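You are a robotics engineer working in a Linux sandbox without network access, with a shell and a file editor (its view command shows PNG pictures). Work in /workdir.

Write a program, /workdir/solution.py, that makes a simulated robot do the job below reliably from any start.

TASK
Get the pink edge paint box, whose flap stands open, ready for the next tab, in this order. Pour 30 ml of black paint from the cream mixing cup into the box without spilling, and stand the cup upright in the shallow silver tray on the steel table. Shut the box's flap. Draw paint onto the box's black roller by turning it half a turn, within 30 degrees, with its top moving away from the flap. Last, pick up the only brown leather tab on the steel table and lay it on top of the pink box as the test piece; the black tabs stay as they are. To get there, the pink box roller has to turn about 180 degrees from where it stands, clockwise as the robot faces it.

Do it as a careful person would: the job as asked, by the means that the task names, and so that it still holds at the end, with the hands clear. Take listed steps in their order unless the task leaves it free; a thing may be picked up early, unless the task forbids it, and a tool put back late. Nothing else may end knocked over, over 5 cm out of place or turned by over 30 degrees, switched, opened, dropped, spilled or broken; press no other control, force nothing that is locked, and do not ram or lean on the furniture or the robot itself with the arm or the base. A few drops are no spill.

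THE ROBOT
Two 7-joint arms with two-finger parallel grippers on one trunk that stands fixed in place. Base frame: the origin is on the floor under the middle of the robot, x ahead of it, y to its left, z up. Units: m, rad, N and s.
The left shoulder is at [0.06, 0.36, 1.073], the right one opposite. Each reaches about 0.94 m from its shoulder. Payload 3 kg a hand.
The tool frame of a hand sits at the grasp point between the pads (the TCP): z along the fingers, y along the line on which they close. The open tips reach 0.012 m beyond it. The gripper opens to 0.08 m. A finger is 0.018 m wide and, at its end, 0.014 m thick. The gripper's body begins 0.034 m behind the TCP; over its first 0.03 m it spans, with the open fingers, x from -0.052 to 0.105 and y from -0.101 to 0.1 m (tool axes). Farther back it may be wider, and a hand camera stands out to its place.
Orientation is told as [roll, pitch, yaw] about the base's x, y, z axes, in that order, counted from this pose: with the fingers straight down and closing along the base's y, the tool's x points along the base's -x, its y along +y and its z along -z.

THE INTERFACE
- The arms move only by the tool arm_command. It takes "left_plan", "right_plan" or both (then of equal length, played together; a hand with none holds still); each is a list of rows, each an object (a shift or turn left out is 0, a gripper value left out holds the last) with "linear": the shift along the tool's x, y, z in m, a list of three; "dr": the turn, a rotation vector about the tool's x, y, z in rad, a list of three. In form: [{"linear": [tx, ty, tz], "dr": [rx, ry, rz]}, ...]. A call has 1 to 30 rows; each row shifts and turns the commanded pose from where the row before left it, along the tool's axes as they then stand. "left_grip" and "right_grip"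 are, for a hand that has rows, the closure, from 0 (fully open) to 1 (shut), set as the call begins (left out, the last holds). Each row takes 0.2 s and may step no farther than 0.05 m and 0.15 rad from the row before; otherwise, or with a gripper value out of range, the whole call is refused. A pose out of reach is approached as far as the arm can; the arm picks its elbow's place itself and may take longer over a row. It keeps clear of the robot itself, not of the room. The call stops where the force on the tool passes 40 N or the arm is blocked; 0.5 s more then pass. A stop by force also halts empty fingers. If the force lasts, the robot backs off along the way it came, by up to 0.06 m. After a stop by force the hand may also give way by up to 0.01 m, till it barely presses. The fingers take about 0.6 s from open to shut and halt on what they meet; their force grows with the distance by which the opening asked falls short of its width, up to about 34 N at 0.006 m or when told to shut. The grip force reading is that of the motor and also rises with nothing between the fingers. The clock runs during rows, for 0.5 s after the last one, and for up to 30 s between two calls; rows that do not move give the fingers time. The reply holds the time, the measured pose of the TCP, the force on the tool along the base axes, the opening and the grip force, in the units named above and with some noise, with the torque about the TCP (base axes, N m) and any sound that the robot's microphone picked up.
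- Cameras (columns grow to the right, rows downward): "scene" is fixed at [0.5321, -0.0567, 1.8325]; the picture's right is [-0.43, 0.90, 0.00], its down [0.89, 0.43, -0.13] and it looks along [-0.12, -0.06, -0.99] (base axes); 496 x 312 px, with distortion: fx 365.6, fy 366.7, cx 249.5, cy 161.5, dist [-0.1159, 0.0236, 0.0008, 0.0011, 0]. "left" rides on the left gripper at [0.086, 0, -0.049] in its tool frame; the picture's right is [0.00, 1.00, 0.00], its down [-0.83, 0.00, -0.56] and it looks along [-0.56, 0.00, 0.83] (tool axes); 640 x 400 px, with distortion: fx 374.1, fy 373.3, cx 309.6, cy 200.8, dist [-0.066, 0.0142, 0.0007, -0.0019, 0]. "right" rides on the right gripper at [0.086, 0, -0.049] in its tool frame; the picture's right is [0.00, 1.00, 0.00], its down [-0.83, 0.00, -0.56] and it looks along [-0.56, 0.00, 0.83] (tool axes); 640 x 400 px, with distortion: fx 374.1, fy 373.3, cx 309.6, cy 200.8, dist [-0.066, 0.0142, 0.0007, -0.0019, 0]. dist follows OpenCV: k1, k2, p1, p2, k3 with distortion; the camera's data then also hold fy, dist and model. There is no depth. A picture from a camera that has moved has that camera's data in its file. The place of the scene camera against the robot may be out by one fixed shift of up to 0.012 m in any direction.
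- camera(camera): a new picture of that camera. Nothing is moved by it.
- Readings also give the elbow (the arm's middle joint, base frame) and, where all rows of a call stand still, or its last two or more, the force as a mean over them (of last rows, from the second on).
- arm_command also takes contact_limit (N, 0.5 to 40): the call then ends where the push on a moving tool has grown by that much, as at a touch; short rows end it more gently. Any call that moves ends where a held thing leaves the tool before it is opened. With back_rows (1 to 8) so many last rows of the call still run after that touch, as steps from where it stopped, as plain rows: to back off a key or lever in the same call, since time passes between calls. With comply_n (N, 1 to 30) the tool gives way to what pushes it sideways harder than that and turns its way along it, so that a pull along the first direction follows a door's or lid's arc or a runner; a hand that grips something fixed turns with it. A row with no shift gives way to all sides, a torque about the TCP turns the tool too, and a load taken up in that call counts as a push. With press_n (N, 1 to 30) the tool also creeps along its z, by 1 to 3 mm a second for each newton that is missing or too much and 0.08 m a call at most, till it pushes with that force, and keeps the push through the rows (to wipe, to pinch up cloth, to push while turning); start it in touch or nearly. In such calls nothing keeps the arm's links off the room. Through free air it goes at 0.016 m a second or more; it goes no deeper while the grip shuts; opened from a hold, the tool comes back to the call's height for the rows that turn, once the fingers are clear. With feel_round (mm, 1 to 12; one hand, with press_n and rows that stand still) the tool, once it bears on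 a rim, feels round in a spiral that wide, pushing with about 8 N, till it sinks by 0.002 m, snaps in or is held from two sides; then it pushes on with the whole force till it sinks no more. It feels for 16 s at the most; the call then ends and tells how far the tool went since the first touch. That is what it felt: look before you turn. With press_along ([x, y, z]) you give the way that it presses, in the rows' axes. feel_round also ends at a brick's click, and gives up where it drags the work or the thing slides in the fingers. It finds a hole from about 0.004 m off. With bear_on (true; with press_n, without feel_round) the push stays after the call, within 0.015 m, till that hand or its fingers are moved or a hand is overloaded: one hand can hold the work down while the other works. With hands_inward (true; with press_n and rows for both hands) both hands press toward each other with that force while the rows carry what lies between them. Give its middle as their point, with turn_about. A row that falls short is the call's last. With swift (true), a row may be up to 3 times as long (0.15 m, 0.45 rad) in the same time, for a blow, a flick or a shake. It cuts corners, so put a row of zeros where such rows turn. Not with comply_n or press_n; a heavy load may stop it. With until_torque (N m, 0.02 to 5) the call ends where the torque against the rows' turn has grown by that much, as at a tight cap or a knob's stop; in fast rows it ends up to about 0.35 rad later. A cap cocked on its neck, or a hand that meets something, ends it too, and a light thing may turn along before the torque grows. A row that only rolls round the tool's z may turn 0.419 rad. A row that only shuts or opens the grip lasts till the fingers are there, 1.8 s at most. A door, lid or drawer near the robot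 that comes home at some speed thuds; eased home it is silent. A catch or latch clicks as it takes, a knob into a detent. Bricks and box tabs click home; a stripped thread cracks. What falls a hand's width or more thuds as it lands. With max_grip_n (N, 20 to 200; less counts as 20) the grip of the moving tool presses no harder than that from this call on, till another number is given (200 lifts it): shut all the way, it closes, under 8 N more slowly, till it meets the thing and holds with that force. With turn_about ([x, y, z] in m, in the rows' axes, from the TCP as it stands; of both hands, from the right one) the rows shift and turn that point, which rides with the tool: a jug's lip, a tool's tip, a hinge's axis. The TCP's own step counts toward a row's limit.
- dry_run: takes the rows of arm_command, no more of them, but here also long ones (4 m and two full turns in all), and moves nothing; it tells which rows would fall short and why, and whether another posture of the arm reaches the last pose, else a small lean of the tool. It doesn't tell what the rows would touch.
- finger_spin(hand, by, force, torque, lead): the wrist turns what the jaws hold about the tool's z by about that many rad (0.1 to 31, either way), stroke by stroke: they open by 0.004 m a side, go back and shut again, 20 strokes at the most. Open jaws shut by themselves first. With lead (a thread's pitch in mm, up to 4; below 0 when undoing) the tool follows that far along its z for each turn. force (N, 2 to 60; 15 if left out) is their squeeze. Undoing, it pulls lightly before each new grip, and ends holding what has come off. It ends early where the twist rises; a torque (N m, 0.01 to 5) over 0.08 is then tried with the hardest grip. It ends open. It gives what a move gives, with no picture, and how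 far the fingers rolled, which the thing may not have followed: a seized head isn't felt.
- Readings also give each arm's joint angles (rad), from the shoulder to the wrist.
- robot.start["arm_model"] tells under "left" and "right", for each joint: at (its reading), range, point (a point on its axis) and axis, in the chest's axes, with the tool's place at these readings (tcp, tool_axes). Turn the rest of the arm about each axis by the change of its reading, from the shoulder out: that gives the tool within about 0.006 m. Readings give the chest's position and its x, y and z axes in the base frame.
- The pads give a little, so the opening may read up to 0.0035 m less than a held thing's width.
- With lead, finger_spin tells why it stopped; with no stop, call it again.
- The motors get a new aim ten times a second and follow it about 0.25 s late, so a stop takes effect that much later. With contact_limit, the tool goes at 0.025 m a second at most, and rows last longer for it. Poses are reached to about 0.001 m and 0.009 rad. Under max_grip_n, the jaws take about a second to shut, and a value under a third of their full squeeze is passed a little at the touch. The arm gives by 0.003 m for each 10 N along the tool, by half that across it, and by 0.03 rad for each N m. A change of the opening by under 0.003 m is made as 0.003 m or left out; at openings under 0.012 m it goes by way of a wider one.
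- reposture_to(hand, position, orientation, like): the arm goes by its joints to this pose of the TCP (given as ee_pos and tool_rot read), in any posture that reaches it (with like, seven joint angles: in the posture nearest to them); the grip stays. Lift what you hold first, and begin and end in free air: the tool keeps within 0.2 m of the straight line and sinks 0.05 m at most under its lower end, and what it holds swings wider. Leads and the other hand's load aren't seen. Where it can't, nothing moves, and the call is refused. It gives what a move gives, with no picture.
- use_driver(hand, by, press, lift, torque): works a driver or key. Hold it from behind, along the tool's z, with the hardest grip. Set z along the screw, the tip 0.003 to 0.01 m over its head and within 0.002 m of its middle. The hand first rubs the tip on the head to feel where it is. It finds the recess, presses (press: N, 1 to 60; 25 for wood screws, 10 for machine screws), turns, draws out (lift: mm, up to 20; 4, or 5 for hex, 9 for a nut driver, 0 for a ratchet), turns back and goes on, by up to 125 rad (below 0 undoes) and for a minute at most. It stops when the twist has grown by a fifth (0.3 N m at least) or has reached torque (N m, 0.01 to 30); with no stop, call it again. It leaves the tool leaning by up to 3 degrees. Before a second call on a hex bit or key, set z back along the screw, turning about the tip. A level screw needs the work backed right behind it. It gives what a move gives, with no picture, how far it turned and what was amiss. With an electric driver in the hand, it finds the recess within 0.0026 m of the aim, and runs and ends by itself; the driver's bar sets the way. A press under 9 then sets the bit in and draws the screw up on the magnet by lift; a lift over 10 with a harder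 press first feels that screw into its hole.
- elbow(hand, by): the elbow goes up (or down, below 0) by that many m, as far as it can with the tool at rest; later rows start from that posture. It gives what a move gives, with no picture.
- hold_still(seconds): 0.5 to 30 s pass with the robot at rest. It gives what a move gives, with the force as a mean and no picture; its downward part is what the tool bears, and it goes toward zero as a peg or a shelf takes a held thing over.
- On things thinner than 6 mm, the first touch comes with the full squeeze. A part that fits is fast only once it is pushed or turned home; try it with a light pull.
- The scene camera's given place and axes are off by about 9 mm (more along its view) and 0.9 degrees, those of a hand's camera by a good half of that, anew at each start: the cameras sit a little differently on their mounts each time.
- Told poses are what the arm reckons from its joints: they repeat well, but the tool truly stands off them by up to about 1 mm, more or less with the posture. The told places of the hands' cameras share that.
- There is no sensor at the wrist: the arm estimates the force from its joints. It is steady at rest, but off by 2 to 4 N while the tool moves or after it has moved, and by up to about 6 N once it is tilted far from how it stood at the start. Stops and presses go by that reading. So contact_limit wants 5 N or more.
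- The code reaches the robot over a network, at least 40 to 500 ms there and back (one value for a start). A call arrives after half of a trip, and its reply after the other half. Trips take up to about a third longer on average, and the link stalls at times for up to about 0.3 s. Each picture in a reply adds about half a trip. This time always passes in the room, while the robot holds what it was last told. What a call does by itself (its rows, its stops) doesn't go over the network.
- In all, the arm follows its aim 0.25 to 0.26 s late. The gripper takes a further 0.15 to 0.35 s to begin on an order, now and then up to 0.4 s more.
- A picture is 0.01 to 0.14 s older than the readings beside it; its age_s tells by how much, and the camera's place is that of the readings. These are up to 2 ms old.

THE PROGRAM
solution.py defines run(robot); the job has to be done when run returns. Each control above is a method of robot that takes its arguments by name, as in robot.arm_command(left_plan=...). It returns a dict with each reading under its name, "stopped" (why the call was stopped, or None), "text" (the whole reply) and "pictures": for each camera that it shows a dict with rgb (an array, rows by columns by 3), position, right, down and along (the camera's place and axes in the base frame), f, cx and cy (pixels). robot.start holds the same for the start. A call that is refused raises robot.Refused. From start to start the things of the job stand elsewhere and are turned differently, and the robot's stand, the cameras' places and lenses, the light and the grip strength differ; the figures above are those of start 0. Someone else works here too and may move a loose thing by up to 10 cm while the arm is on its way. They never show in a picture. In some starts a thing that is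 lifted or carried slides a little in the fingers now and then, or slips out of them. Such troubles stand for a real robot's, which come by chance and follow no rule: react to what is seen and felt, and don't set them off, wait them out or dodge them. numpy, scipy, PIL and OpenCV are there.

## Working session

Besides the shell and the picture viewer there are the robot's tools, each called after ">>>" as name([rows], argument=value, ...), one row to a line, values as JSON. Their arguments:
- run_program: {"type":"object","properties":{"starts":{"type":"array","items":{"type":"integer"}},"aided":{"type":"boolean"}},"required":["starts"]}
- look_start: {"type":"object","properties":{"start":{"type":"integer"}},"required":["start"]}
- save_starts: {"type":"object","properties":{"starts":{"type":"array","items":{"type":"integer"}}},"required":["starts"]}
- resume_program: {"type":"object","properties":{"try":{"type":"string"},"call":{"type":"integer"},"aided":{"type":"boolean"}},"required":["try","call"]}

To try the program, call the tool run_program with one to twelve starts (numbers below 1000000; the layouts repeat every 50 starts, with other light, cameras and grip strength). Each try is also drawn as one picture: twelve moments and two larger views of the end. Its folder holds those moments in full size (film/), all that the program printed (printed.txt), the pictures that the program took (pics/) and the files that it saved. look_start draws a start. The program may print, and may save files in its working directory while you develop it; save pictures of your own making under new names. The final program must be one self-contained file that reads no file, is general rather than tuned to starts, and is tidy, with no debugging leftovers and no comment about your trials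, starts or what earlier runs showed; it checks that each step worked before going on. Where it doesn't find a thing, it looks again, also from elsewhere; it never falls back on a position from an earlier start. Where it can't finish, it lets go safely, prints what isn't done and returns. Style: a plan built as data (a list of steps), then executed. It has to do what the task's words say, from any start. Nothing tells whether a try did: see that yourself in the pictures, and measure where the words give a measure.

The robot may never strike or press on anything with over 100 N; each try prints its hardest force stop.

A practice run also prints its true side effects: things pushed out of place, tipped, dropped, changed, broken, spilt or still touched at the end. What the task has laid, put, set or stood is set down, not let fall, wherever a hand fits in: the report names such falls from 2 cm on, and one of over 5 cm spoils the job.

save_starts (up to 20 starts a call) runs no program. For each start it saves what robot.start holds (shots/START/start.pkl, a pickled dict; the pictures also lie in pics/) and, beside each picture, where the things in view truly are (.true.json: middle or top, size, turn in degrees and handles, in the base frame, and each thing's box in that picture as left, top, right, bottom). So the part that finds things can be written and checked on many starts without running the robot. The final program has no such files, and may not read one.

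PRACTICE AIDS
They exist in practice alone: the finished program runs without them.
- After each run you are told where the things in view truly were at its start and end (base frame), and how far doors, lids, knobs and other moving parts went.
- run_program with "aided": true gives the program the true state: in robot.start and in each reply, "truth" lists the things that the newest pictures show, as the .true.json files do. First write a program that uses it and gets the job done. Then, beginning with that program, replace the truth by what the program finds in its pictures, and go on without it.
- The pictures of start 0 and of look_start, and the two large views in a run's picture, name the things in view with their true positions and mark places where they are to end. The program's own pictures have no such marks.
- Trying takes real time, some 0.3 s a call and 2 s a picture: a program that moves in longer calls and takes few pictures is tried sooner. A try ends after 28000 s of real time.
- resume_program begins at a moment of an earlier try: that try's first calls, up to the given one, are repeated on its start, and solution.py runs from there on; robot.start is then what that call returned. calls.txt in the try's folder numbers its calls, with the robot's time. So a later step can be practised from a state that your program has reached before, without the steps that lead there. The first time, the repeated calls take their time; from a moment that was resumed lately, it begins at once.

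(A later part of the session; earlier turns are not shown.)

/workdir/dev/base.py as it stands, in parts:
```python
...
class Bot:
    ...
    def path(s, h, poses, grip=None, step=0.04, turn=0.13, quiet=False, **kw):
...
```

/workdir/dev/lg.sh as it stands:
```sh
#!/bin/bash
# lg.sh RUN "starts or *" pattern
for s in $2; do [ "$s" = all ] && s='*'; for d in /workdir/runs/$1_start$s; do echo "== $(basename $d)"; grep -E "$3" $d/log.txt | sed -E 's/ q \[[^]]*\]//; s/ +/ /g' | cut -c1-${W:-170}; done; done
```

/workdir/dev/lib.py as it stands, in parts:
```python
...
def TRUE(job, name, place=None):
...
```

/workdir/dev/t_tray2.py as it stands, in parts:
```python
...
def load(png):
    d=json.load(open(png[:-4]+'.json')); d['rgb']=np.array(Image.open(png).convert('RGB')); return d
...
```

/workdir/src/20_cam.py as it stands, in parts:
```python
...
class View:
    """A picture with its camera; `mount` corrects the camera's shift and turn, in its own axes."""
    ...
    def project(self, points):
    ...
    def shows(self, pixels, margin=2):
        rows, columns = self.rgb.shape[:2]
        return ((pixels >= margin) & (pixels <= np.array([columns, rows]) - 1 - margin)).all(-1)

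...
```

>>> run_program(starts=[468,568,402,404,405,407,408,411,412,415])

```text
start 468: the program ran to its end; ended at 266 s after 170 calls; force stops 0; side effects: none; picture: runs/061_start468/film.png
truly, at the start (base frame, m): mixing cup middle [0.552, -0.252, 0.795], turned 5.0 degrees; edge paint box middle [0.26, -0.194, 0.788], turned -95.0 degrees; drying tray middle [0.835, -0.236, 0.758], turned 163.0 degrees; pink paint box flap middle [0.26, -0.195, 0.838], turned to 115.0 degrees (shut 0.0, open 115.0); pink box roller middle [0.258, -0.224, 0.794], turned to 0.0 degrees (shut 0.0, open 360.0); leather tab middle [0.279, 0.332, 0.751], turned 95.0 degrees; leather tab middle [0.539, -0.011, 0.761], turned 20.0 degrees; leather tab middle [0.527, -0.015, 0.762], turned 18.0 degrees; leather tab middle [0.552, -0.004, 0.76], turned -21.0 degrees; leather tab middle [0.581, -0.006, 0.761], turned -16.0 degrees; leather tab middle [0.561, -0.031, 0.762], turned -12.0 degrees; leather tab middle [0.539, 0.019, 0.759], turned -7.0 degrees; leather tab middle [0.541, -0.027, 0.759], turned -39.0 degrees; leather tab middle [0.556, 0.017, 0.757], turned -5.0 degrees; leather tab middle [0.547, -0.015, 0.757], turned 45.0 degrees; leather tab middle [0.576, -0.023, 0.759], turned -15.0 degrees
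truly, at the end (base frame, m): mixing cup middle [0.81, -0.245, 0.797], turned 24.0 degrees; edge paint box middle [0.261, -0.194, 0.788], turned -95.0 degrees; drying tray middle [0.835, -0.236, 0.758], turned 163.0 degrees; pink paint box flap middle [0.264, -0.152, 0.807], turned to -0.0 degrees (shut 0.0, open 115.0); pink box roller middle [0.258, -0.224, 0.794], turned to 180.4 degrees (shut 0.0, open 360.0); leather tab middle [0.264, -0.168, 0.809], turned -5.0 degrees; wiping rag middle [0.336, 0.143, 0.76], its own corners [[0.257, 0.187, 0.759], [0.262, 0.091, 0.762], [0.41, 0.07, 0.757], [0.402, 0.163, 0.76]], 39% lying open; leather tab middle [0.539, 0.077, 0.758], turned -51.0 degrees
truly, parts that move: pink paint box flap turns from 0 (shut) to 115 (open) degrees: 115 at the start, -0 to 115 on the way, -0 at the end; pink box roller turns from 0 (shut) to 360 (open) degrees: 0 at the start, 0 to 180.7 on the way, 180.4 at the end
Poured 32.7 ml.
Turned the roller by 178 degrees.
Done.

start 568: the program ran to its end; ended at 269 s after 141 calls; force stops 0; side effects: none; picture: runs/061_start568/film.png
truly, at the start (base frame, m): mixing cup middle [0.552, -0.252, 0.795], turned 5.0 degrees; edge paint box middle [0.26, -0.194, 0.788], turned -95.0 degrees; drying tray middle [0.835, -0.236, 0.758], turned 163.0 degrees; pink paint box flap middle [0.26, -0.195, 0.838], turned to 115.0 degrees (shut 0.0, open 115.0); pink box roller middle [0.258, -0.224, 0.794], turned to 0.0 degrees (shut 0.0, open 360.0); leather tab middle [0.279, 0.332, 0.751], turned 95.0 degrees; leather tab middle [0.378, -0.017, 0.761], turned 74.0 degrees; leather tab middle [0.362, -0.042, 0.761], turned -64.0 degrees; leather tab middle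 [0.347, 0.014, 0.753], turned -79.0 degrees; leather tab middle [0.385, -0.04, 0.763], turned 6.0 degrees; leather tab middle [0.339, 0.028, 0.751], turned -40.0 degrees; leather tab middle [0.382, 0.03, 0.754], turned 33.0 degrees; leather tab middle [0.388, -0.025, 0.759], turned -56.0 degrees; leather tab middle [0.37, 0.025, 0.752], turned 75.0 degrees; leather tab middle [0.409, 0.023, 0.757], turned 5.0 degrees; leather tab middle [0.408, 0.001, 0.758], turned -36.0 degrees
truly, at the end (base frame, m): mixing cup middle [0.806, -0.243, 0.797], turned 22.0 degrees; edge paint box middle [0.261, -0.194, 0.788], turned -95.0 degrees; drying tray middle [0.835, -0.236, 0.758], turned 163.0 degrees; pink paint box flap middle [0.264, -0.153, 0.807], turned to -0.0 degrees (shut 0.0, open 115.0); leather tab middle [0.264, -0.169, 0.809], turned -4.0 degrees; wiping rag middle [0.336, 0.143, 0.76], its own corners [[0.257, 0.187, 0.759], [0.262, 0.091, 0.762], [0.41, 0.07, 0.757], [0.402, 0.163, 0.76]], 39% lying open; leather tab middle [0.539, 0.077, 0.758], turned -51.0 degrees
truly, parts that move: pink paint box flap turns from 0 (shut) to 115 (open) degrees: 115 at the start, -0 to 115 on the way, -0 at the end; pink box roller turns from 0 (shut) to 360 (open) degrees: 0 at the start, 0 to 200.8 on the way, 200.3 at the end
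Poured 29.5 ml.
Turned the roller by 177 degrees.
Done.

start 402: the program ran to its end; ended at 250 s after 140 calls; force stops 0; side effects: none; picture: runs/061_start402/film.png
truly, at the start (base frame, m): mixing cup middle [0.556, -0.136, 0.795], turned 88.0 degrees; edge paint box middle [0.41, -0.094, 0.788], turned -95.0 degrees; drying tray middle [0.75, -0.145, 0.758], turned 0.0 degrees; pink paint box flap middle [0.41, -0.095, 0.838], turned to 115.0 degrees (shut 0.0, open 115.0); pink box roller middle [0.408, -0.124, 0.794], turned to 0.0 degrees (shut 0.0, open 360.0); leather tab middle [0.491, 0.347, 0.751], turned -144.0 degrees; leather tab middle [0.692, 0.151, 0.759], turned 30.0 degrees; leather tab middle [0.689, 0.177, 0.758], turned -51.0 degrees; leather tab middle [0.672, 0.163, 0.756], turned -4.0 degrees; leather tab middle [0.622, 0.14, 0.758], turned -68.0 degrees; leather tab middle [0.648, 0.126, 0.756], turned 18.0 degrees; leather tab middle [0.689, 0.119, 0.759], turned -7.0 degrees; leather tab middle [0.644, 0.148, 0.754], turned 14.0 degrees; leather tab middle [0.677, 0.171, 0.755], turned 25.0 degrees; leather tab middle [0.695, 0.133, 0.757], turned -15.0 degrees; leather tab middle [0.68, 0.151, 0.754], turned 22.0 degrees
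truly, at the end (base frame, m): mixing cup middle [0.722, -0.159, 0.797], turned 99.0 degrees; edge paint box middle [0.41, -0.094, 0.788], turned -95.0 degrees; drying tray middle [0.75, -0.145, 0.758], turned 0.0 degrees; pink paint box flap middle [0.414, -0.052, 0.807], turned to -0.0 degrees (shut 0.0, open 115.0); pink box roller middle [0.408, -0.124, 0.794], turned to 177.8 degrees (shut 0.0, open 360.0); leather tab middle [0.412, -0.066, 0.809], turned 176.0 degrees; wiping rag middle [0.486, 0.243, 0.76], its own corners [[0.407, 0.287, 0.759], [0.412, 0.191, 0.762], [0.56, 0.17, 0.757], [0.552, 0.263, 0.76]], 39% lying open; leather tab middle [0.549, 0.176, 0.751], turned -45.0 degrees; leather tab middle [0.489, 0.128, 0.751], turned -40.0 degrees; leather tab middle [0.569, 0.142, 0.758], turned 1.0 degrees; leather tab middle [0.532, 0.13, 0.754], turned 33.0 degrees; leather tab middle [0.52, 0.125, 0.752], turned 75.0 degrees; leather tab middle [0.497, 0.114, 0.753], turned -79.0 degrees; leather tab middle [0.566, 0.132, 0.756], turned -33.0 degrees; leather tab middle [0.396, 0.114, 0.751], turned -66.0 degrees; leather tab middle [0.559, 0.123, 0.757], turned 5.0 degrees
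truly, parts that move: pink paint box flap turns from 0 (shut) to 115 (open) degrees: 115 at the start, -0 to 115 on the way, -0 at the end; pink box roller turns from 0 (shut) to 360 (open) degrees: 0 at the start, 0 to 178.4 on the way, 177.8 at the end
Poured 30.4 ml.
Turned the roller by 179 degrees.
Done.

start 404: the program ran to its end; ended at 213 s after 133 calls; force stops 0; side effects: none; picture: runs/061_start404/film.png
truly, at the start (base frame, m): mixing cup middle [0.547, -0.162, 0.795], turned 126.0 degrees; edge paint box middle [0.36, -0.094, 0.788], turned -95.0 degrees; drying tray middle [0.7, -0.145, 0.758], turned 0.0 degrees; pink paint box flap middle [0.36, -0.095, 0.838], turned to 115.0 degrees (shut 0.0, open 115.0); pink box roller middle [0.358, -0.124, 0.794], turned to 0.0 degrees (shut 0.0, open 360.0); leather tab middle [0.47, 0.41, 0.751], turned 143.0 degrees; leather tab middle [0.572, 0.14, 0.758], turned -68.0 degrees; leather tab middle [0.639, 0.177, 0.758], turned -51.0 degrees; leather tab middle [0.622, 0.163, 0.756], turned -4.0 degrees; leather tab middle [0.545, 0.13, 0.758], turned -39.0 degrees; leather tab middle [0.561, 0.14, 0.756], turned 33.0 degrees; leather tab middle [0.594, 0.148, 0.754], turned 14.0 degrees; leather tab middle [0.627, 0.171, 0.755], turned 25.0 degrees; leather tab middle [0.642, 0.151, 0.759], turned 30.0 degrees; leather tab middle [0.598, 0.126, 0.756], turned 18.0 degrees; leather tab middle [0.519, 0.142, 0.758], turned 1.0 degrees
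truly, at the end (base frame, m): mixing cup middle [0.68, -0.158, 0.797], turned 133.0 degrees; edge paint box middle [0.361, -0.094, 0.788], turned -95.0 degrees; drying tray middle [0.7, -0.145, 0.758], turned 0.0 degrees; pink paint box flap middle [0.364, -0.053, 0.807], turned to -0.0 degrees (shut 0.0, open 115.0); pink box roller middle [0.358, -0.124, 0.794], turned to 180.9 degrees (shut 0.0, open 360.0); leather tab middle [0.364, -0.068, 0.809], turned 176.0 degrees; wiping rag middle [0.436, 0.243, 0.76], its own corners [[0.357, 0.287, 0.759], [0.362, 0.191, 0.762], [0.51, 0.17, 0.757], [0.502, 0.263, 0.76]], 39% lying open; leather tab middle [0.499, 0.176, 0.751], turned -45.0 degrees; leather tab middle [0.519, 0.142, 0.758], turned 1.0 degrees; leather tab middle [0.482, 0.13, 0.754], turned 33.0 degrees; leather tab middle [0.516, 0.132, 0.756], turned -33.0 degrees; leather tab middle [0.439, 0.128, 0.751], turned -40.0 degrees; leather tab middle [0.47, 0.125, 0.752], turned 75.0 degrees; leather tab middle [0.509, 0.123, 0.757], turned 5.0 degrees; leather tab middle [0.545, 0.13, 0.758], turned -39.0 degrees; leather tab middle [0.561, 0.14, 0.756], turned 33.0 degrees
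truly, parts that move: pink paint box flap turns from 0 (shut) to 115 (open) degrees: 115 at the start, -0 to 115 on the way, -0 at the end; pink box roller turns from 0 (shut) to 360 (open) degrees: 0 at the start, 0 to 181.6 on the way, 180.9 at the end
Poured 29.9 ml.
Turned the roller by 177 degrees.
Done.

start 405: the program ran to its end; ended at 197 s after 133 calls; force stops 0; side effects: none; picture: runs/061_start405/film.png
truly, at the start (base frame, m): mixing cup middle [0.59, -0.18, 0.795], turned -90.0 degrees; edge paint box middle [0.41, -0.144, 0.788], turned -95.0 degrees; drying tray middle [0.75, -0.195, 0.758], turned 0.0 degrees; pink paint box flap middle [0.41, -0.145, 0.838], turned to 115.0 degrees (shut 0.0, open 115.0); pink box roller middle [0.408, -0.174, 0.794], turned to 0.0 degrees (shut 0.0, open 360.0); leather tab middle [0.363, 0.271, 0.751], turned 87.0 degrees; leather tab middle [0.569, 0.092, 0.758], turned 1.0 degrees; leather tab middle [0.559, 0.073, 0.757], turned 5.0 degrees; leather tab middle [0.566, 0.082, 0.756], turned -33.0 degrees; leather tab middle [0.595, 0.08, 0.758], turned -39.0 degrees; leather tab middle [0.532, 0.08, 0.754], turned 33.0 degrees; leather tab middle [0.558, 0.051, 0.758], turned -36.0 degrees; leather tab middle [0.564, 0.055, 0.757], turned 11.0 degrees; leather tab middle [0.528, 0.033, 0.761], turned 74.0 degrees; leather tab middle [0.549, 0.126, 0.751], turned -45.0 degrees; leather tab middle [0.576, 0.096, 0.753], turned 3.0 degrees
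truly, at the end (base frame, m): mixing cup middle [0.73, -0.21, 0.797], turned -79.0 degrees; edge paint box middle [0.41, -0.144, 0.788], turned -95.0 degrees; drying tray middle [0.75, -0.195, 0.758], turned 0.0 degrees; pink paint box flap middle [0.414, -0.102, 0.807], turned to -0.0 degrees (shut 0.0, open 115.0); pink box roller middle [0.408, -0.174, 0.794], turned to 182.4 degrees (shut 0.0, open 360.0); leather tab middle [0.413, -0.118, 0.809], turned -6.0 degrees; wiping rag middle [0.486, 0.193, 0.76], its own corners [[0.407, 0.237, 0.759], [0.412, 0.141, 0.762], [0.56, 0.12, 0.757], [0.552, 0.213, 0.76]], 39% lying open; leather tab middle [0.549, 0.126, 0.751], turned -45.0 degrees; leather tab middle [0.489, 0.077, 0.751], turned -40.0 degrees
truly, parts that move: pink paint box flap turns from 0 (shut) to 115 (open) degrees: 115 at the start, -0 to 115 on the way, -0 at the end; pink box roller turns from 0 (shut) to 360 (open) degrees: 0 at the start, 0 to 182.4 on the way, 182.4 at the end
Poured 29.4 ml.
Turned the roller by 175 degrees.
Done.

start 407: the program ran to its end; ended at 342 s after 196 calls; force stops 0; side effects: none; picture: runs/061_start407/film.png
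truly, at the start (base frame, m): mixing cup middle [0.568, -0.211, 0.795], turned 61.0 degrees; edge paint box middle [0.41, -0.144, 0.788], turned -95.0 degrees; drying tray middle [0.893, -0.156, 0.758], turned -91.0 degrees; pink paint box flap middle [0.41, -0.145, 0.838], turned to 115.0 degrees (shut 0.0, open 115.0); pink box roller middle [0.408, -0.174, 0.794], turned to 0.0 degrees (shut 0.0, open 360.0); leather tab middle [0.595, 0.08, 0.758], turned -39.0 degrees; leather tab middle [0.569, 0.092, 0.758], turned 1.0 degrees; leather tab middle [0.622, 0.09, 0.758], turned -68.0 degrees; leather tab middle [0.566, 0.082, 0.756], turned -33.0 degrees; leather tab middle [0.611, 0.09, 0.756], turned 33.0 degrees; leather tab middle [0.559, 0.073, 0.757], turned 5.0 degrees; leather tab middle [0.612, 0.06, 0.757], turned 51.0 degrees; leather tab middle [0.558, 0.051, 0.758], turned -36.0 degrees; leather tab middle [0.566, 0.076, 0.754], turned 3.0 degrees; leather tab middle [0.576, 0.096, 0.753], turned 3.0 degrees; leather tab middle [0.564, 0.055, 0.757], turned 11.0 degrees
truly, at the end (base frame, m): mixing cup middle [0.882, -0.181, 0.797], turned 75.0 degrees; edge paint box middle [0.411, -0.144, 0.788], turned -95.0 degrees; drying tray middle [0.893, -0.156, 0.758], turned -91.0 degrees; pink paint box flap middle [0.414, -0.103, 0.807], turned to -0.0 degrees (shut 0.0, open 115.0); pink box roller middle [0.408, -0.174, 0.794], turned to 172.6 degrees (shut 0.0, open 360.0); leather tab middle [0.413, -0.12, 0.809], turned 176.0 degrees; wiping rag middle [0.486, 0.193, 0.76], its own corners [[0.407, 0.237, 0.759], [0.412, 0.141, 0.762], [0.56, 0.12, 0.757], [0.552, 0.213, 0.76]], 39% lying open; leather tab middle [0.549, 0.126, 0.751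], turned -45.0 degrees; leather tab middle [0.489, 0.077, 0.751], turned -40.0 degrees; leather tab middle [0.569, 0.092, 0.758], turned 1.0 degrees
truly, parts that move: pink paint box flap turns from 0 (shut) to 115 (open) degrees: 115 at the start, -0 to 115 on the way, -0 at the end; pink box roller turns from 0 (shut) to 360 (open) degrees: 0 at the start, 0 to 173.2 on the way, 172.6 at the end
Poured 30.0 ml.
Turned the roller by 174 degrees.
Done.

start 408: the program ran to its end; ended at 308 s after 176 calls; force stops 0; side effects: none; picture: runs/061_start408/film.png
truly, at the start (base frame, m): mixing cup middle [0.49, -0.28, 0.795], turned -90.0 degrees; edge paint box middle [0.31, -0.244, 0.788], turned -95.0 degrees; drying tray middle [0.884, -0.273, 0.758], turned -164.0 degrees; pink paint box flap middle [0.31, -0.245, 0.838], turned to 115.0 degrees (shut 0.0, open 115.0); pink box roller middle [0.308, -0.274, 0.794], turned to 0.0 degrees (shut 0.0, open 360.0); leather tab middle [0.428, -0.067, 0.761], turned 74.0 degrees; leather tab middle [0.435, -0.09, 0.763], turned 6.0 degrees; leather tab middle [0.412, -0.092, 0.761], turned -64.0 degrees; leather tab middle [0.438, -0.075, 0.759], turned -56.0 degrees; leather tab middle [0.429, -0.084, 0.758], turned 43.0 degrees; leather tab middle [0.391, -0.094, 0.758], turned 54.0 degrees; leather tab middle [0.408, -0.098, 0.756], turned 25.0 degrees; leather tab middle [0.42, -0.119, 0.759], turned 14.0 degrees; leather tab middle [0.458, -0.049, 0.758], turned -36.0 degrees; leather tab middle [0.429, -0.079, 0.754], turned 31.0 degrees; leather tab middle [0.371, -0.125, 0.76], turned -30.0 degrees
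truly, at the end (base frame, m): mixing cup middle [0.86, -0.269, 0.797], turned -80.0 degrees; edge paint box middle [0.31, -0.244, 0.788], turned -94.0 degrees; drying tray middle [0.884, -0.273, 0.758], turned -164.0 degrees; pink paint box flap middle [0.314, -0.202, 0.807], turned to -0.0 degrees (shut 0.0, open 115.0); pink box roller middle [0.308, -0.274, 0.794], turned to 183.9 degrees (shut 0.0, open 360.0); leather tab middle [0.314, -0.218, 0.809], turned -4.0 degrees; wiping rag middle [0.386, 0.093, 0.76], its own corners [[0.308, 0.138, 0.759], [0.312, 0.041, 0.762], [0.46, 0.02, 0.757], [0.452, 0.113, 0.76]], 39% lying open
truly, parts that move: pink paint box flap turns from 0 (shut) to 115 (open) degrees: 115 at the start, -0 to 115 on the way, -0 at the end; pink box roller turns from 0 (shut) to 360 (open) degrees: 0 at the start, 0 to 184.5 on the way, 183.9 at the end
Poured 30.2 ml.
Turned the roller by 177 degrees.
Done.

start 411: the program ran to its end; ended at 269 s after 158 calls; force stops 0; side effects: none; picture: runs/061_start411/film.png
truly, at the start (base frame, m): mixing cup middle [0.662, -0.192, 0.795], turned 45.0 degrees; edge paint box middle [0.41, -0.144, 0.788], turned -95.0 degrees; drying tray middle [0.922, -0.169, 0.758], turned -94.0 degrees; pink paint box flap middle [0.41, -0.145, 0.838], turned to 115.0 degrees (shut 0.0, open 115.0); pink box roller middle [0.408, -0.174, 0.794], turned to 0.0 degrees (shut 0.0, open 360.0); leather tab middle [0.523, 0.289, 0.751], turned -74.0 degrees; leather tab middle [0.689, 0.127, 0.758], turned -51.0 degrees; leather tab middle [0.672, 0.113, 0.756], turned -4.0 degrees; leather tab middle [0.677, 0.121, 0.755], turned 25.0 degrees; leather tab middle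 [0.688, 0.125, 0.754], turned -52.0 degrees; leather tab middle [0.692, 0.101, 0.759], turned 30.0 degrees; leather tab middle [0.622, 0.09, 0.758], turned -68.0 degrees; leather tab middle [0.644, 0.098, 0.754], turned 14.0 degrees; leather tab middle [0.704, 0.137, 0.752], turned -19.0 degrees; leather tab middle [0.716, 0.124, 0.756], turned -36.0 degrees; leather tab middle [0.611, 0.09, 0.756], turned 33.0 degrees
truly, at the end (base frame, m): mixing cup middle [0.912, -0.192, 0.797], turned 54.0 degrees; edge paint box middle [0.411, -0.144, 0.788], turned -95.0 degrees; drying tray middle [0.922, -0.169, 0.758], turned -94.0 degrees; pink paint box flap middle [0.414, -0.102, 0.807], turned to -0.0 degrees (shut 0.0, open 115.0); pink box roller middle [0.408, -0.174, 0.794], turned to 183.0 degrees (shut 0.0, open 360.0); leather tab middle [0.414, -0.116, 0.809], turned 176.0 degrees; wiping rag middle [0.486, 0.193, 0.76], its own corners [[0.407, 0.237, 0.759], [0.412, 0.141, 0.762], [0.56, 0.12, 0.757], [0.552, 0.213, 0.76]], 39% lying open; leather tab middle [0.549, 0.126, 0.751], turned -45.0 degrees; leather tab middle [0.489, 0.078, 0.751], turned -40.0 degrees
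truly, parts that move: pink paint box flap turns from 0 (shut) to 115 (open) degrees: 115 at the start, -0 to 115 on the way, -0 at the end; pink box roller turns from 0 (shut) to 360 (open) degrees: 0 at the start, 0 to 183.5 on the way, 183 at the end
Poured 30.1 ml.
Turned the roller by 174 degrees.
Done.

start 412: the program ran to its end; ended at 200 s after 121 calls; force stops 0; side effects: none; picture: runs/061_start412/film.png
truly, at the start (base frame, m): mixing cup middle [0.569, -0.201, 0.795], turned -71.0 degrees; edge paint box middle [0.41, -0.144, 0.788], turned -95.0 degrees; drying tray middle [0.75, -0.195, 0.758], turned 0.0 degrees; pink paint box flap middle [0.41, -0.145, 0.838], turned to 115.0 degrees (shut 0.0, open 115.0); pink box roller middle [0.408, -0.174, 0.794], turned to 0.0 degrees (shut 0.0, open 360.0); leather tab middle [0.378, 0.255, 0.751], turned 136.0 degrees; leather tab middle [0.374, 0.057, 0.751], turned -88.0 degrees; leather tab middle [0.396, 0.064, 0.751], turned -66.0 degrees; leather tab middle [0.39, -0.018, 0.751], turned -58.0 degrees; leather tab middle [0.42, 0.053, 0.751], turned -68.0 degrees; leather tab middle [0.471, -0.025, 0.76], turned -30.0 degrees; leather tab middle [0.476, -0.002, 0.754], turned 37.0 degrees; leather tab middle [0.482, -0.026, 0.758], turned 3.0 degrees; leather tab middle [0.491, 0.006, 0.758], turned 54.0 degrees; leather tab middle [0.479, -0.028, 0.755], turned -7.0 degrees; leather tab middle [0.469, -0.046, 0.754], turned -45.0 degrees
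truly, at the end (base frame, m): mixing cup middle [0.728, -0.21, 0.797], turned -60.0 degrees; edge paint box middle [0.411, -0.144, 0.788], turned -95.0 degrees; drying tray middle [0.75, -0.195, 0.758], turned 0.0 degrees; pink paint box flap middle [0.415, -0.102, 0.807], turned to -0.0 degrees (shut 0.0, open 115.0); leather tab middle [0.413, -0.118, 0.809], turned 175.0 degrees; wiping rag middle [0.486, 0.193, 0.76], its own corners [[0.407, 0.238, 0.759], [0.412, 0.141, 0.762], [0.56, 0.12, 0.757], [0.552, 0.213, 0.76]], 39% lying open; leather tab middle [0.549, 0.125, 0.751], turned -45.0 degrees; leather tab middle [0.489, 0.078, 0.751], turned -40.0 degrees; leather tab middle [0.569, 0.092, 0.758], turned 1.0 degrees
truly, parts that move: pink paint box flap turns from 0 (shut) to 115 (open) degrees: 115 at the start, -0 to 115 on the way, -0 at the end; pink box roller turns from 0 (shut) to 360 (open) degrees: 0 at the start, 0 to 189.9 on the way, 189.4 at the end
Poured 29.6 ml.
Turned the roller by 174 degrees.
Done.

start 415: the program ran to its end; ended at 320 s after 230 calls; force stops 2, the hardest at 40 N; side effects: none; picture: runs/061_start415/film.png
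truly, at the start (base frame, m): mixing cup middle [0.579, -0.182, 0.795], turned 172.0 degrees; edge paint box middle [0.41, -0.144, 0.788], turned -95.0 degrees; drying tray middle [0.75, -0.195, 0.758], turned 0.0 degrees; pink paint box flap middle [0.41, -0.145, 0.838], turned to 115.0 degrees (shut 0.0, open 115.0); pink box roller middle [0.408, -0.174, 0.794], turned to 0.0 degrees (shut 0.0, open 360.0); leather tab middle [0.364, 0.213, 0.751], turned -152.0 degrees; leather tab middle [0.532, 0.08, 0.754], turned 33.0 degrees; leather tab middle [0.569, 0.092, 0.758], turned 1.0 degrees; wiping rag middle [0.486, 0.193, 0.76], its own corners [[0.407, 0.237, 0.759], [0.412, 0.141, 0.762], [0.56, 0.12, 0.757], [0.552, 0.213, 0.76]], 39% lying open; leather tab middle [0.528, 0.033, 0.761], turned 74.0 degrees; leather tab middle [0.52, 0.075, 0.752], turned 75.0 degrees; leather tab middle [0.559, 0.073, 0.757], turned 5.0 degrees; leather tab middle [0.497, 0.064, 0.753], turned -79.0 degrees; leather tab middle [0.489, 0.078, 0.751], turned -40.0 degrees; leather tab middle [0.566, 0.082, 0.756], turned -33.0 degrees; leather tab middle [0.549, 0.126, 0.751], turned -45.0 degrees
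truly, at the end (base frame, m): mixing cup middle [0.723, -0.208, 0.797], turned -178.0 degrees; edge paint box middle [0.41, -0.144, 0.788], turned -94.0 degrees; drying tray middle [0.75, -0.195, 0.758], turned 0.0 degrees; pink paint box flap middle [0.413, -0.102, 0.807], turned to -0.0 degrees (shut 0.0, open 115.0); pink box roller middle [0.408, -0.174, 0.794], turned to 178.2 degrees (shut 0.0, open 360.0); leather tab middle [0.411, -0.116, 0.809], turned 175.0 degrees; wiping rag middle [0.486, 0.193, 0.76], its own corners [[0.407, 0.237, 0.759], [0.412, 0.141, 0.762], [0.56, 0.12, 0.757], [0.552, 0.213, 0.76]], 39% lying open; leather tab middle [0.549, 0.125, 0.751], turned -45.0 degrees
truly, parts that move: pink paint box flap turns from 0 (shut) to 115 (open) degrees: 115 at the start, -0 to 115 on the way, -0 at the end; pink box roller turns from 0 (shut) to 360 (open) degrees: 0 at the start, -0.1 to 178.4 on the way, 178.2 at the end
Poured 29.6 ml.
Turned the roller by 174 degrees.
Done.
```

```bash
cd /workdir && bash dev/lg.sh 061 468 "held|poured|cup fit" ; W=200 bash dev/lg.sh 061 568 "pressed|roller met|box again"; sed -n '/STEP turn the roller/,/STEP lay/p' runs/061_start568/log.txt | sed -E 's/ q \[[^]]*\]//; s/ +/ /g' | cut -c1-120 | head -24;  bash dev/lg.sh 061 "407 408 415" "pinch|free|passed its|  tab "
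```

```text
== 061_start468
 cup fit [0.88 1. ] seen [84, 65] x [ 1.2 -0.4 0.8 -0.8 1. 0.2 -0.1 6. ] squash -0.0001 ml 78.8
 cup fit [0.97 1. ] seen [104, 120] x [ 0.2 0.3 0.3 -3. -4.8 0.4 -0. 12.1] squash -0.0000 ml 78.4
 cup fit [1. 0.97] seen [64, 120] x [-0.5 -0.1 -0. 0.5 -2.6 -0.4 0. 2.7] squash 0.0000 ml 79.6
 cup fit [1. 0.95] seen [64, 120] x [-0.5 0.1 0.1 1.5 -3.5 0.1 3.9 -1.7] squash 0.0539 ml 79.4
 held [ 6.8 -0.2 -8.8] lean 34.16 side 0.15 depth 56.01 ml 79.42 
 cup fit [1. 0.94] seen [64, 120] x [ 0.6 -0.1 0.2 -2.3 3. -0.1 1.5 3.6] squash 0.0555 ml 79.6
 held [ 7.4 -0.2 -8.6] lean 34.31 side -0.01 depth 55.95 ml 79.60 
 cup fit [1. 0.92] seen [64, 120] x [-0.4 -0. -0. -1. -0.2 9.5 0.2 10.1] squash 0.0556 ml 54.4
 held [ 7. -0.1 -8.8] lean 34.29 side -0.07 depth 65.42 ml 54.37 
 poured 25.22 of 79.6, missed 30.00
 cup fit [1. 0.88] seen [68, 120] x [ 3.6 -0.6 1.3 -28. 13.2 2.9 -4.6 5.8] squash 0.0511 ml 46.9
 held [10.8 -0.2 -7.8] lean 34.75 side -1.78 depth 68.35 ml 46.88 
 poured 32.72 of 79.6, missed 4.78
 cup fit [0.96 0.88] seen [69, 120] x [ 1.7 -0.3 -0.7 0.7 -6. 0. 0.3 2.1] squash 0.0514 ml 46.8
 held [11.8 0.1 -6.3] lean 34.41 side -1.74 depth 68.37 ml 46.83 
 cup fit [0.82 0.96] seen [92, 78] x [ 0.7 0.4 2.8 -2.1 -2.8 0.7 -0.1 -2.8] squash -0.0001 ml 48.6
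== 061_start568
 box again [ 0.2604 -0.1937 0.808 ] -4.4 fit 0.94 
 box again [ 0.2604 -0.1934 0.808 ] -4.3 fit 0.94 
 box again [ 0.2604 -0.1936 0.808 ] -4.3 fit 0.92 
 box again [ 0.2612 -0.1947 0.808 ] -4.0 fit 0.99 
 box again [ 0.2612 -0.1948 0.808 ] -4.1 fit 0.89 
 pressed -0.0003 [-0.2, 0.7, 5.3]
 roller met 0.825 rolled 43.9 
 pressed -0.0005 [0.4, -0.1, 4.2]
 roller met 0.8254 rolled 88.4 
 pressed -0.0002 [0.5, -1.1, 5.2]
 roller met 0.8252 rolled 131.7 
 pressed -0.0003 [-0.3, -0.8, 3.9]
 roller met 0.8254 rolled 176.6 
 box again [ 0.2613 -0.1949 0.808 ] -4.3 fit 0.94 
 box again [ 0.2592 -0.1943 0.808 ] -4.7 fit 0.90 
STEP turn the roller half a turn
l t=164.2 [ 0.2591 -0.2246 0.89 ] az 176 ln 0.0 err [-0.1 0.2 -0.7] 0.2 F [0.6, 0.9, 1.9] op 0.0003 
 box again [ 0.2612 -0.1948 0.808 ] -4.1 fit 0.89 
l t=166.2 [ 0.2595 -0.2174 0.833 ] az 176 ln 0.0 err [-0. 0.3 -0.1] 0.2 F [1.2, 0.5, 2.4] op 0.0003 
l t=168.4 [ 0.2595 -0.2173 0.821 ] az 176 ln 0.0 err [-0.2 -0.6 4. ] 0.2 F [0.8, 0.3, 2.1] op 0.0003 MISS stopped in row
l t=169.5 [ 0.2593 -0.2179 0.8235] az 176 ln 0.1 err [-0.1 0.5 1.2] 0.6 F [-0.2, 0.7, 5.3] op 0.0002 
 pressed -0.0003 [-0.2, 0.7, 5.3]
l t=171.2 [ 0.2582 -0.2323 0.824 ] az 176 ln 0.0 err [-0. 0.6 0.7] 0.2 F [1.2, 1.6, 5.9] op 0.0003 
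l t=172.3 [ 0.2582 -0.2321 0.8333] az 176 ln 0.0 err [-0.3 0.5 -0.8] 0.1 F [0.1, 1.2, -1.0] op 0.0003 
 roller met 0.825 rolled 43.9 
l t=173.3 [ 0.2595 -0.2174 0.833 ] az 176 ln 0.0 err [ 0.8 0.2 -0.9] 0.3 F [0.9, -1.8, 1.0] op 0.0003 
l t=175.1 [ 0.2598 -0.2173 0.821 ] az 176 ln 0.0 err [-0.3 -0.5 4.4] 0.3 F [0.5, -0.2, 3.0] op 0.0003 MISS stopped in ro
l t=176.2 [ 0.2595 -0.2178 0.8239] az 176 ln -0.3 err [0.4 0.6 1. ] 0.4 F [0.4, -0.1, 4.2] op 0.0003 
 pressed -0.0005 [0.4, -0.1, 4.2]
l t=178.0 [ 0.2586 -0.2322 0.8243] az 176 ln 0.0 err [0.4 0.5 0.6] 0.1 F [0.8, 1.6, 4.2] op 0.0003 
l t=179.1 [ 0.2588 -0.232 0.8335] az 176 ln 0.0 err [-0.2 0.8 -1. ] 0.2 F [0.9, 0.1, -0.3] op 0.0003 
 roller met 0.8254 rolled 88.4 
l t=180.1 [ 0.2595 -0.2174 0.833 ] az 176 ln 0.0 err [ 0.7 0.1 -0.5] 0.2 F [-0.7, -1.9, 1.0] op 0.0003 
l t=181.9 [ 0.2598 -0.2174 0.821 ] az 176 ln 0.0 err [-0.7 -0.7 4.2] 0.2 F [-0.2, -1.1, 4.1] op 0.0003 MISS stopped in r
l t=183.1 [ 0.2591 -0.2181 0.8237] az 176 ln 0.1 err [0.3 0.5 1.3] 0.1 F [0.5, -1.1, 5.2] op 0.0003 
 pressed -0.0002 [0.5, -1.1, 5.2]
l t=184.8 [ 0.2582 -0.2325 0.8242] az 176 ln 0.0 err [0.5 0.8 0.7] 0.3 F [1.4, 1.1, 4.3] op 0.0003 
l t=185.9 [ 0.2584 -0.2322 0.8335] az 176 ln 0.0 err [ 0.3 0.9 -1.4] 0.3 F [0.3, -0.3, -0.7] op 0.0003 
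 roller met 0.8252 rolled 131.7 
== 061_start407
 tab [0.4565 0.0616 0.752 ] 122 
 pinch tips 0.7511 aside 0.0 lying 0.4 ends [0.9 1.6] opening 0.0302 
 pinch tips 0.7511 aside 0.001 lying 0.9 ends [0.4 5.6] opening 0.0299 
 pinch tips 0.7511 aside -0.001 lying 0.7 ends [1. 6.8] opening 0.0299 
 pinch tips 0.7511 aside 0.0 lying 1.1 ends [1.1 1.7] opening 0.0302 
 tab [0.4558 0.0608 0.752 ] 122 
 pinch tips 0.7510 aside 0.0 lying -0.0 ends [1.3 3.8] opening 0.0302 
 pinch tips 0.7510 aside 0.001 lying -0.2 ends [0.7 4.4] opening 0.0299 
 pinch tips 0.7510 aside -0.001 lying 0.2 ends [1.5 8.7] opening 0.0295 
 pinch tips 0.7510 aside 0.0 lying -0.2 ends [0.3 4. ] opening 0.0299 
 tab [0.4566 0.0612 0.752 ] 122 
 pinch tips 0.7508 aside 0.0 lying 0.4 ends [1.9 8.1] opening 0.0299 
 pinch tips 0.7508 aside 0.001 lying -0.1 ends [3.1 3.5] opening 0.0302 
== 061_start408
 tab [0.3346 0.1828 0.752 ] 150 
 free blocked 60 twist 0.0 at 0.7536
 pinch tips 0.7504 aside 0.0 lying 1.3 ends [1.7 2.9] opening 0.0303 
 pinch tips 0.7504 aside 0.001 lying 1.5 ends [0.8 7. ] opening 0.0299 
 pinch tips 0.7504 aside -0.001 lying 1.3 ends [2. 4.2] opening 0.0303 
 pinch tips 0.7504 aside 0.0 lying 1.5 ends [-0.6 0.1] opening 0.0303 
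 tab [0.3354 0.182 0.752 ] 151 
 free blocked 61 twist 0.0 at 0.7539
 pinch tips 0.7503 aside 0.0 lying 1.5 ends [2.2 2.5] opening 0.0303 
 pinch tips 0.7503 aside 0.001 lying 0.9 ends [0.6 6.5] opening 0.0299 
 pinch tips 0.7503 aside -0.001 lying 1.2 ends [4.6 5.9] opening 0.0306 
== 061_start415
 tab [0.3633 0.214 0.752 ] -151 
 pinch tips 0.7504 aside 0.0 lying 1.3 ends [1.7 2.4] opening 0.0302 
l t=199.9 [0.364 0.2111 0.7626] az 119 ln 0.0 err [-0. 0.7 1.1] 0.2 F [0.5, -0.1, 2.0] op 0.0292 MISS stopped in row 3 (left hand): the force on the tool passed its limit
 pinch tips 0.7504 aside 0.001 lying 0.3 ends [ 6.6 12.8] opening 0.0295 
 pinch tips 0.7504 aside -0.001 lying 0.5 ends [ 2.7 11.7] opening 0.0292 
 pinch tips 0.7504 aside 0.0 lying 0.9 ends [2. 2.] opening 0.0302 
 tab [0.3638 0.2135 0.752 ] -150 
 pinch tips 0.7500 aside 0.0 lying 1.5 ends [1.1 5.2] opening 0.0302 
 pinch tips 0.7500 aside 0.001 lying 0.9 ends [1.1 5.5] opening 0.0302 
l t=243.7 [0.3668 0.2104 0.7622] az 120 ln -0.0 err [-0.4 -0.2 -0.3] 0.1 F [-0.3, 0.1, 1.0] op 0.0302 MISS stopped in row 4 (left hand): the force on the tool passed its 
 pinch tips 0.7500 aside -0.001 lying 0.6 ends [1.8 6.2] opening 0.0299 
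 pinch tips 0.7500 aside 0.0 lying 1.1 ends [1.4 8.2] opening 0.0295 
 tab [0.3628 0.2134 0.752 ] -149 
 pinch tips 0.7501 aside 0.0 lying 1.5 ends [0.8 2.1] opening 0.0302 
 pinch tips 0.7501 aside 0.001 lying 0.7 ends [0.9 3. ] opening 0.0302 
 pinch aside -0.001 MISSED opening 0.0252 
 tab [0.366 0.2161 0.752 ] -149 
 pinch tips 0.7500 aside 0.0 lying 1.5 ends [1.1 4.8] opening 0.0302 
 pinch tips 0.7500 aside 0.001 lying 0.8 ends [3. 3.] opening 0.0302 
```

```bash
cd /workdir && python - <<'E'
import glob,re,numpy as np
D=[]
for f in sorted(glob.glob('runs/*/log.txt')):
    L=[re.search(r'rolled ([-\d.]+) TRUE ([-\d.]+)',l) for l in open(f) if 'roller met' in l]
    L=[(float(m[1]),float(m[2])) for m in L if m]
    if L:
        a=np.array([(0,0)]+L); d=np.diff(a,axis=0); print(f[5:-8],a[-1],(d[:,1]-d[:,0]).round(1))
E
grep -n "" runs/061_start568/calls.txt | awk '$2>155 && $2<200' | head -40
```

```text
014_start0 [180.5 181. ] [-0.5  1.6 -2.5  4.6 -2.7]
020_start1 [172.6 174.6] [ 1.5  0.8 -0.1 -0.2]
020_start16 [178.6 184.3] [ 2.3  0.9  1.8  5.  -4.3]
020_start18 [179.3 164.7] [ 2.1 -2.5 -1.8 -4.1 -8.3]
020_start2 [178.8 181.4] [ 2.6 -0.7 -0.3  0.6  0.4]
020_start21 [176.  166.1] [-5.5 -1.9 -4.1  1.6]
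020_start24 [172.4 178.1] [-0.1  1.2  3.   1.6]
020_start34 [178.6 177.8] [-4.1  2.2  1.3  0.8 -1. ]
020_start44 [173.4 154.7] [ 0.1 -1.6 -8.5 -8.7]
025_start16 [172.3 181.8] [3.7 2.6 0.4 2.8]
025_start18 [176.8 181.8] [-1.8  4.4  1.2  1.2]
025_start44 [177.1 188.6] [3.2 2.9 0.4 5. ]
025_start9 [175.4 185.7] [4.7 1.8 2.9 0.9]
027_start16 [176.6 188.2] [4.6 2.5 2.  2.5]
027_start18 [173.5 179.6] [2.5 0.6 1.2 1.8]
027_start39 [181.7 177.4] [ 2.9 -1.9 -2.  -3.3]
027_start44 [176.3 179.9] [ 4.3  0.9  0.4 -2. ]
028_start16 [171.3 183.7] [2.  4.  4.7 1.7]
028_start18 [174.7 183.1] [1.2 2.5 3.6 1.1]
031_start10 [172.3 183.9] [2.7 1.4 5.3 2.2]
031_start11 [178.5 184.7] [0.3 0.6 3.  2.3]
031_start12 [177.5 179.9] [ 1.  -1.4 -0.5  3.3]
031_start13 [177.9 195.2] [2.4 1.4 3.3 4.8 5.4]
031_start14 [180.6 185.1] [ 2.5  0.3  2.   0.5 -0.8]
031_start32 [175.8 169.7] [-0.2 -0.9 -4.8 -0.2]
031_start40 [174.4 173.7] [-1.  -1.1 -0.3  1.7]
031_start5 [176.5 175.5] [ 1.2  0.4  1.9 -4.5]
031_start6 [180.7 186.7] [-0.7  0.9  3.5  1.9  0.4]
031_start7 [172.5 185.5] [2.4 5.2 3.1 2.3]
031_start8 [174.4 179.8] [ 0.3  1.   1.2  3.7 -0.8]
033_start14 [174.6 178.6] [ 0.6  2.9 -0.2  0.7]
033_start16 [177.8 182.5] [ 1.5 -0.7  2.4  1.5]
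033_start18 [173.9 180.5] [2.  0.2 2.2 2.2]
033_start24 [176.6 180.2] [ 1.8 -0.1 -2.2  4.1]
033_start3 [173.5 182.9] [-1.4  6.8  2.5  1.5]
033_start34 [177.  177.3] [-1.4 -0.1 -0.3  2.1]
033_start39 [172.8 179.6] [1.4 2.2 0.2 3. ]
033_start6 [175.5 175.5] [-1.1  1.6 -2.1  1.6]
035_start14 [172.  179.7] [0.6 0.7 4.  2.4]
035_start16 [177.8 188.8] [2.4 3.  2.1 3.5]
035_start6 [172.7 179.3] [ 0.7  0.4 -0.3  5.8]
77:77 158.5 s arm_command
78:78 160.8 s arm_command
79:79 162.7 s arm_command
80:80 163.0 s camera
81:81 164.2 s arm_command
82:82 164.5 s camera
83:83 166.2 s arm_command
84:84 168.4 s arm_command
85:85 169.5 s arm_command
86:86 171.2 s arm_command
87:87 172.3 s arm_command
88:88 173.3 s arm_command
89:89 175.1 s arm_command
90:90 176.2 s arm_command
91:91 178.0 s arm_command
92:92 179.1 s arm_command
93:93 180.1 s arm_command
94:94 181.9 s arm_command
95:95 183.1 s arm_command
96:96 184.8 s arm_command
97:97 185.9 s arm_command
98:98 186.9 s arm_command
99:99 189.1 s arm_command
100:100 190.3 s arm_command
101:101 192.0 s arm_command
102:102 193.1 s arm_command
103:103 194.9 s arm_command
104:104 195.2 s camera
105:105 198.3 s arm_command
106:106 198.7 s camera
```

```bash
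cd /workdir && ls runs/061_start568/pics | grep left.png | tr '\n' ' '; python - <<'E'
import sys,glob,json
sys.path.insert(0,'dev')
from t_tray2 import *
ims=[]
for f in sorted(glob.glob('runs/061_start568/pics/*_left.png')):
    v=View(load(f)); p=np.array([.258,-.224,.80]); px=v.project(p)
    if v.shows(px,40) and np.linalg.norm(v.position-p)<0.24:
        c,r=px.astype(int); h=90
        im=Image.fromarray((255*(v.rgb/255)**0.55).astype(np.uint8)).crop((c-h,r-h,c+h,r+h)).resize((420,420),Image.LANCZOS); ims.append(im); print(f)
M=Image.new('RGB',(420*3,420*2))
for i,im in enumerate(ims[:6]): M.paste(im,(420*(i%3),420*(i//3)))
M.save('dev/roller_views.png')
E
```

```text
000_left.png 004_left.png 006_left.png 009_left.png 011_left.png 043_left.png 057_left.png 069_left.png 096_left.png 101_left.png 103_left.png 128_left.png 130_left.png 133_left.png 149_left.png 154_left.png 157_left.png 161_left.png 169_left.png runs/061_start568/pics/006_left.png
runs/061_start568/pics/096_left.png
runs/061_start568/pics/101_left.png
runs/061_start568/pics/103_left.png
runs/061_start568/pics/128_left.png
runs/061_start568/pics/169_left.png
```

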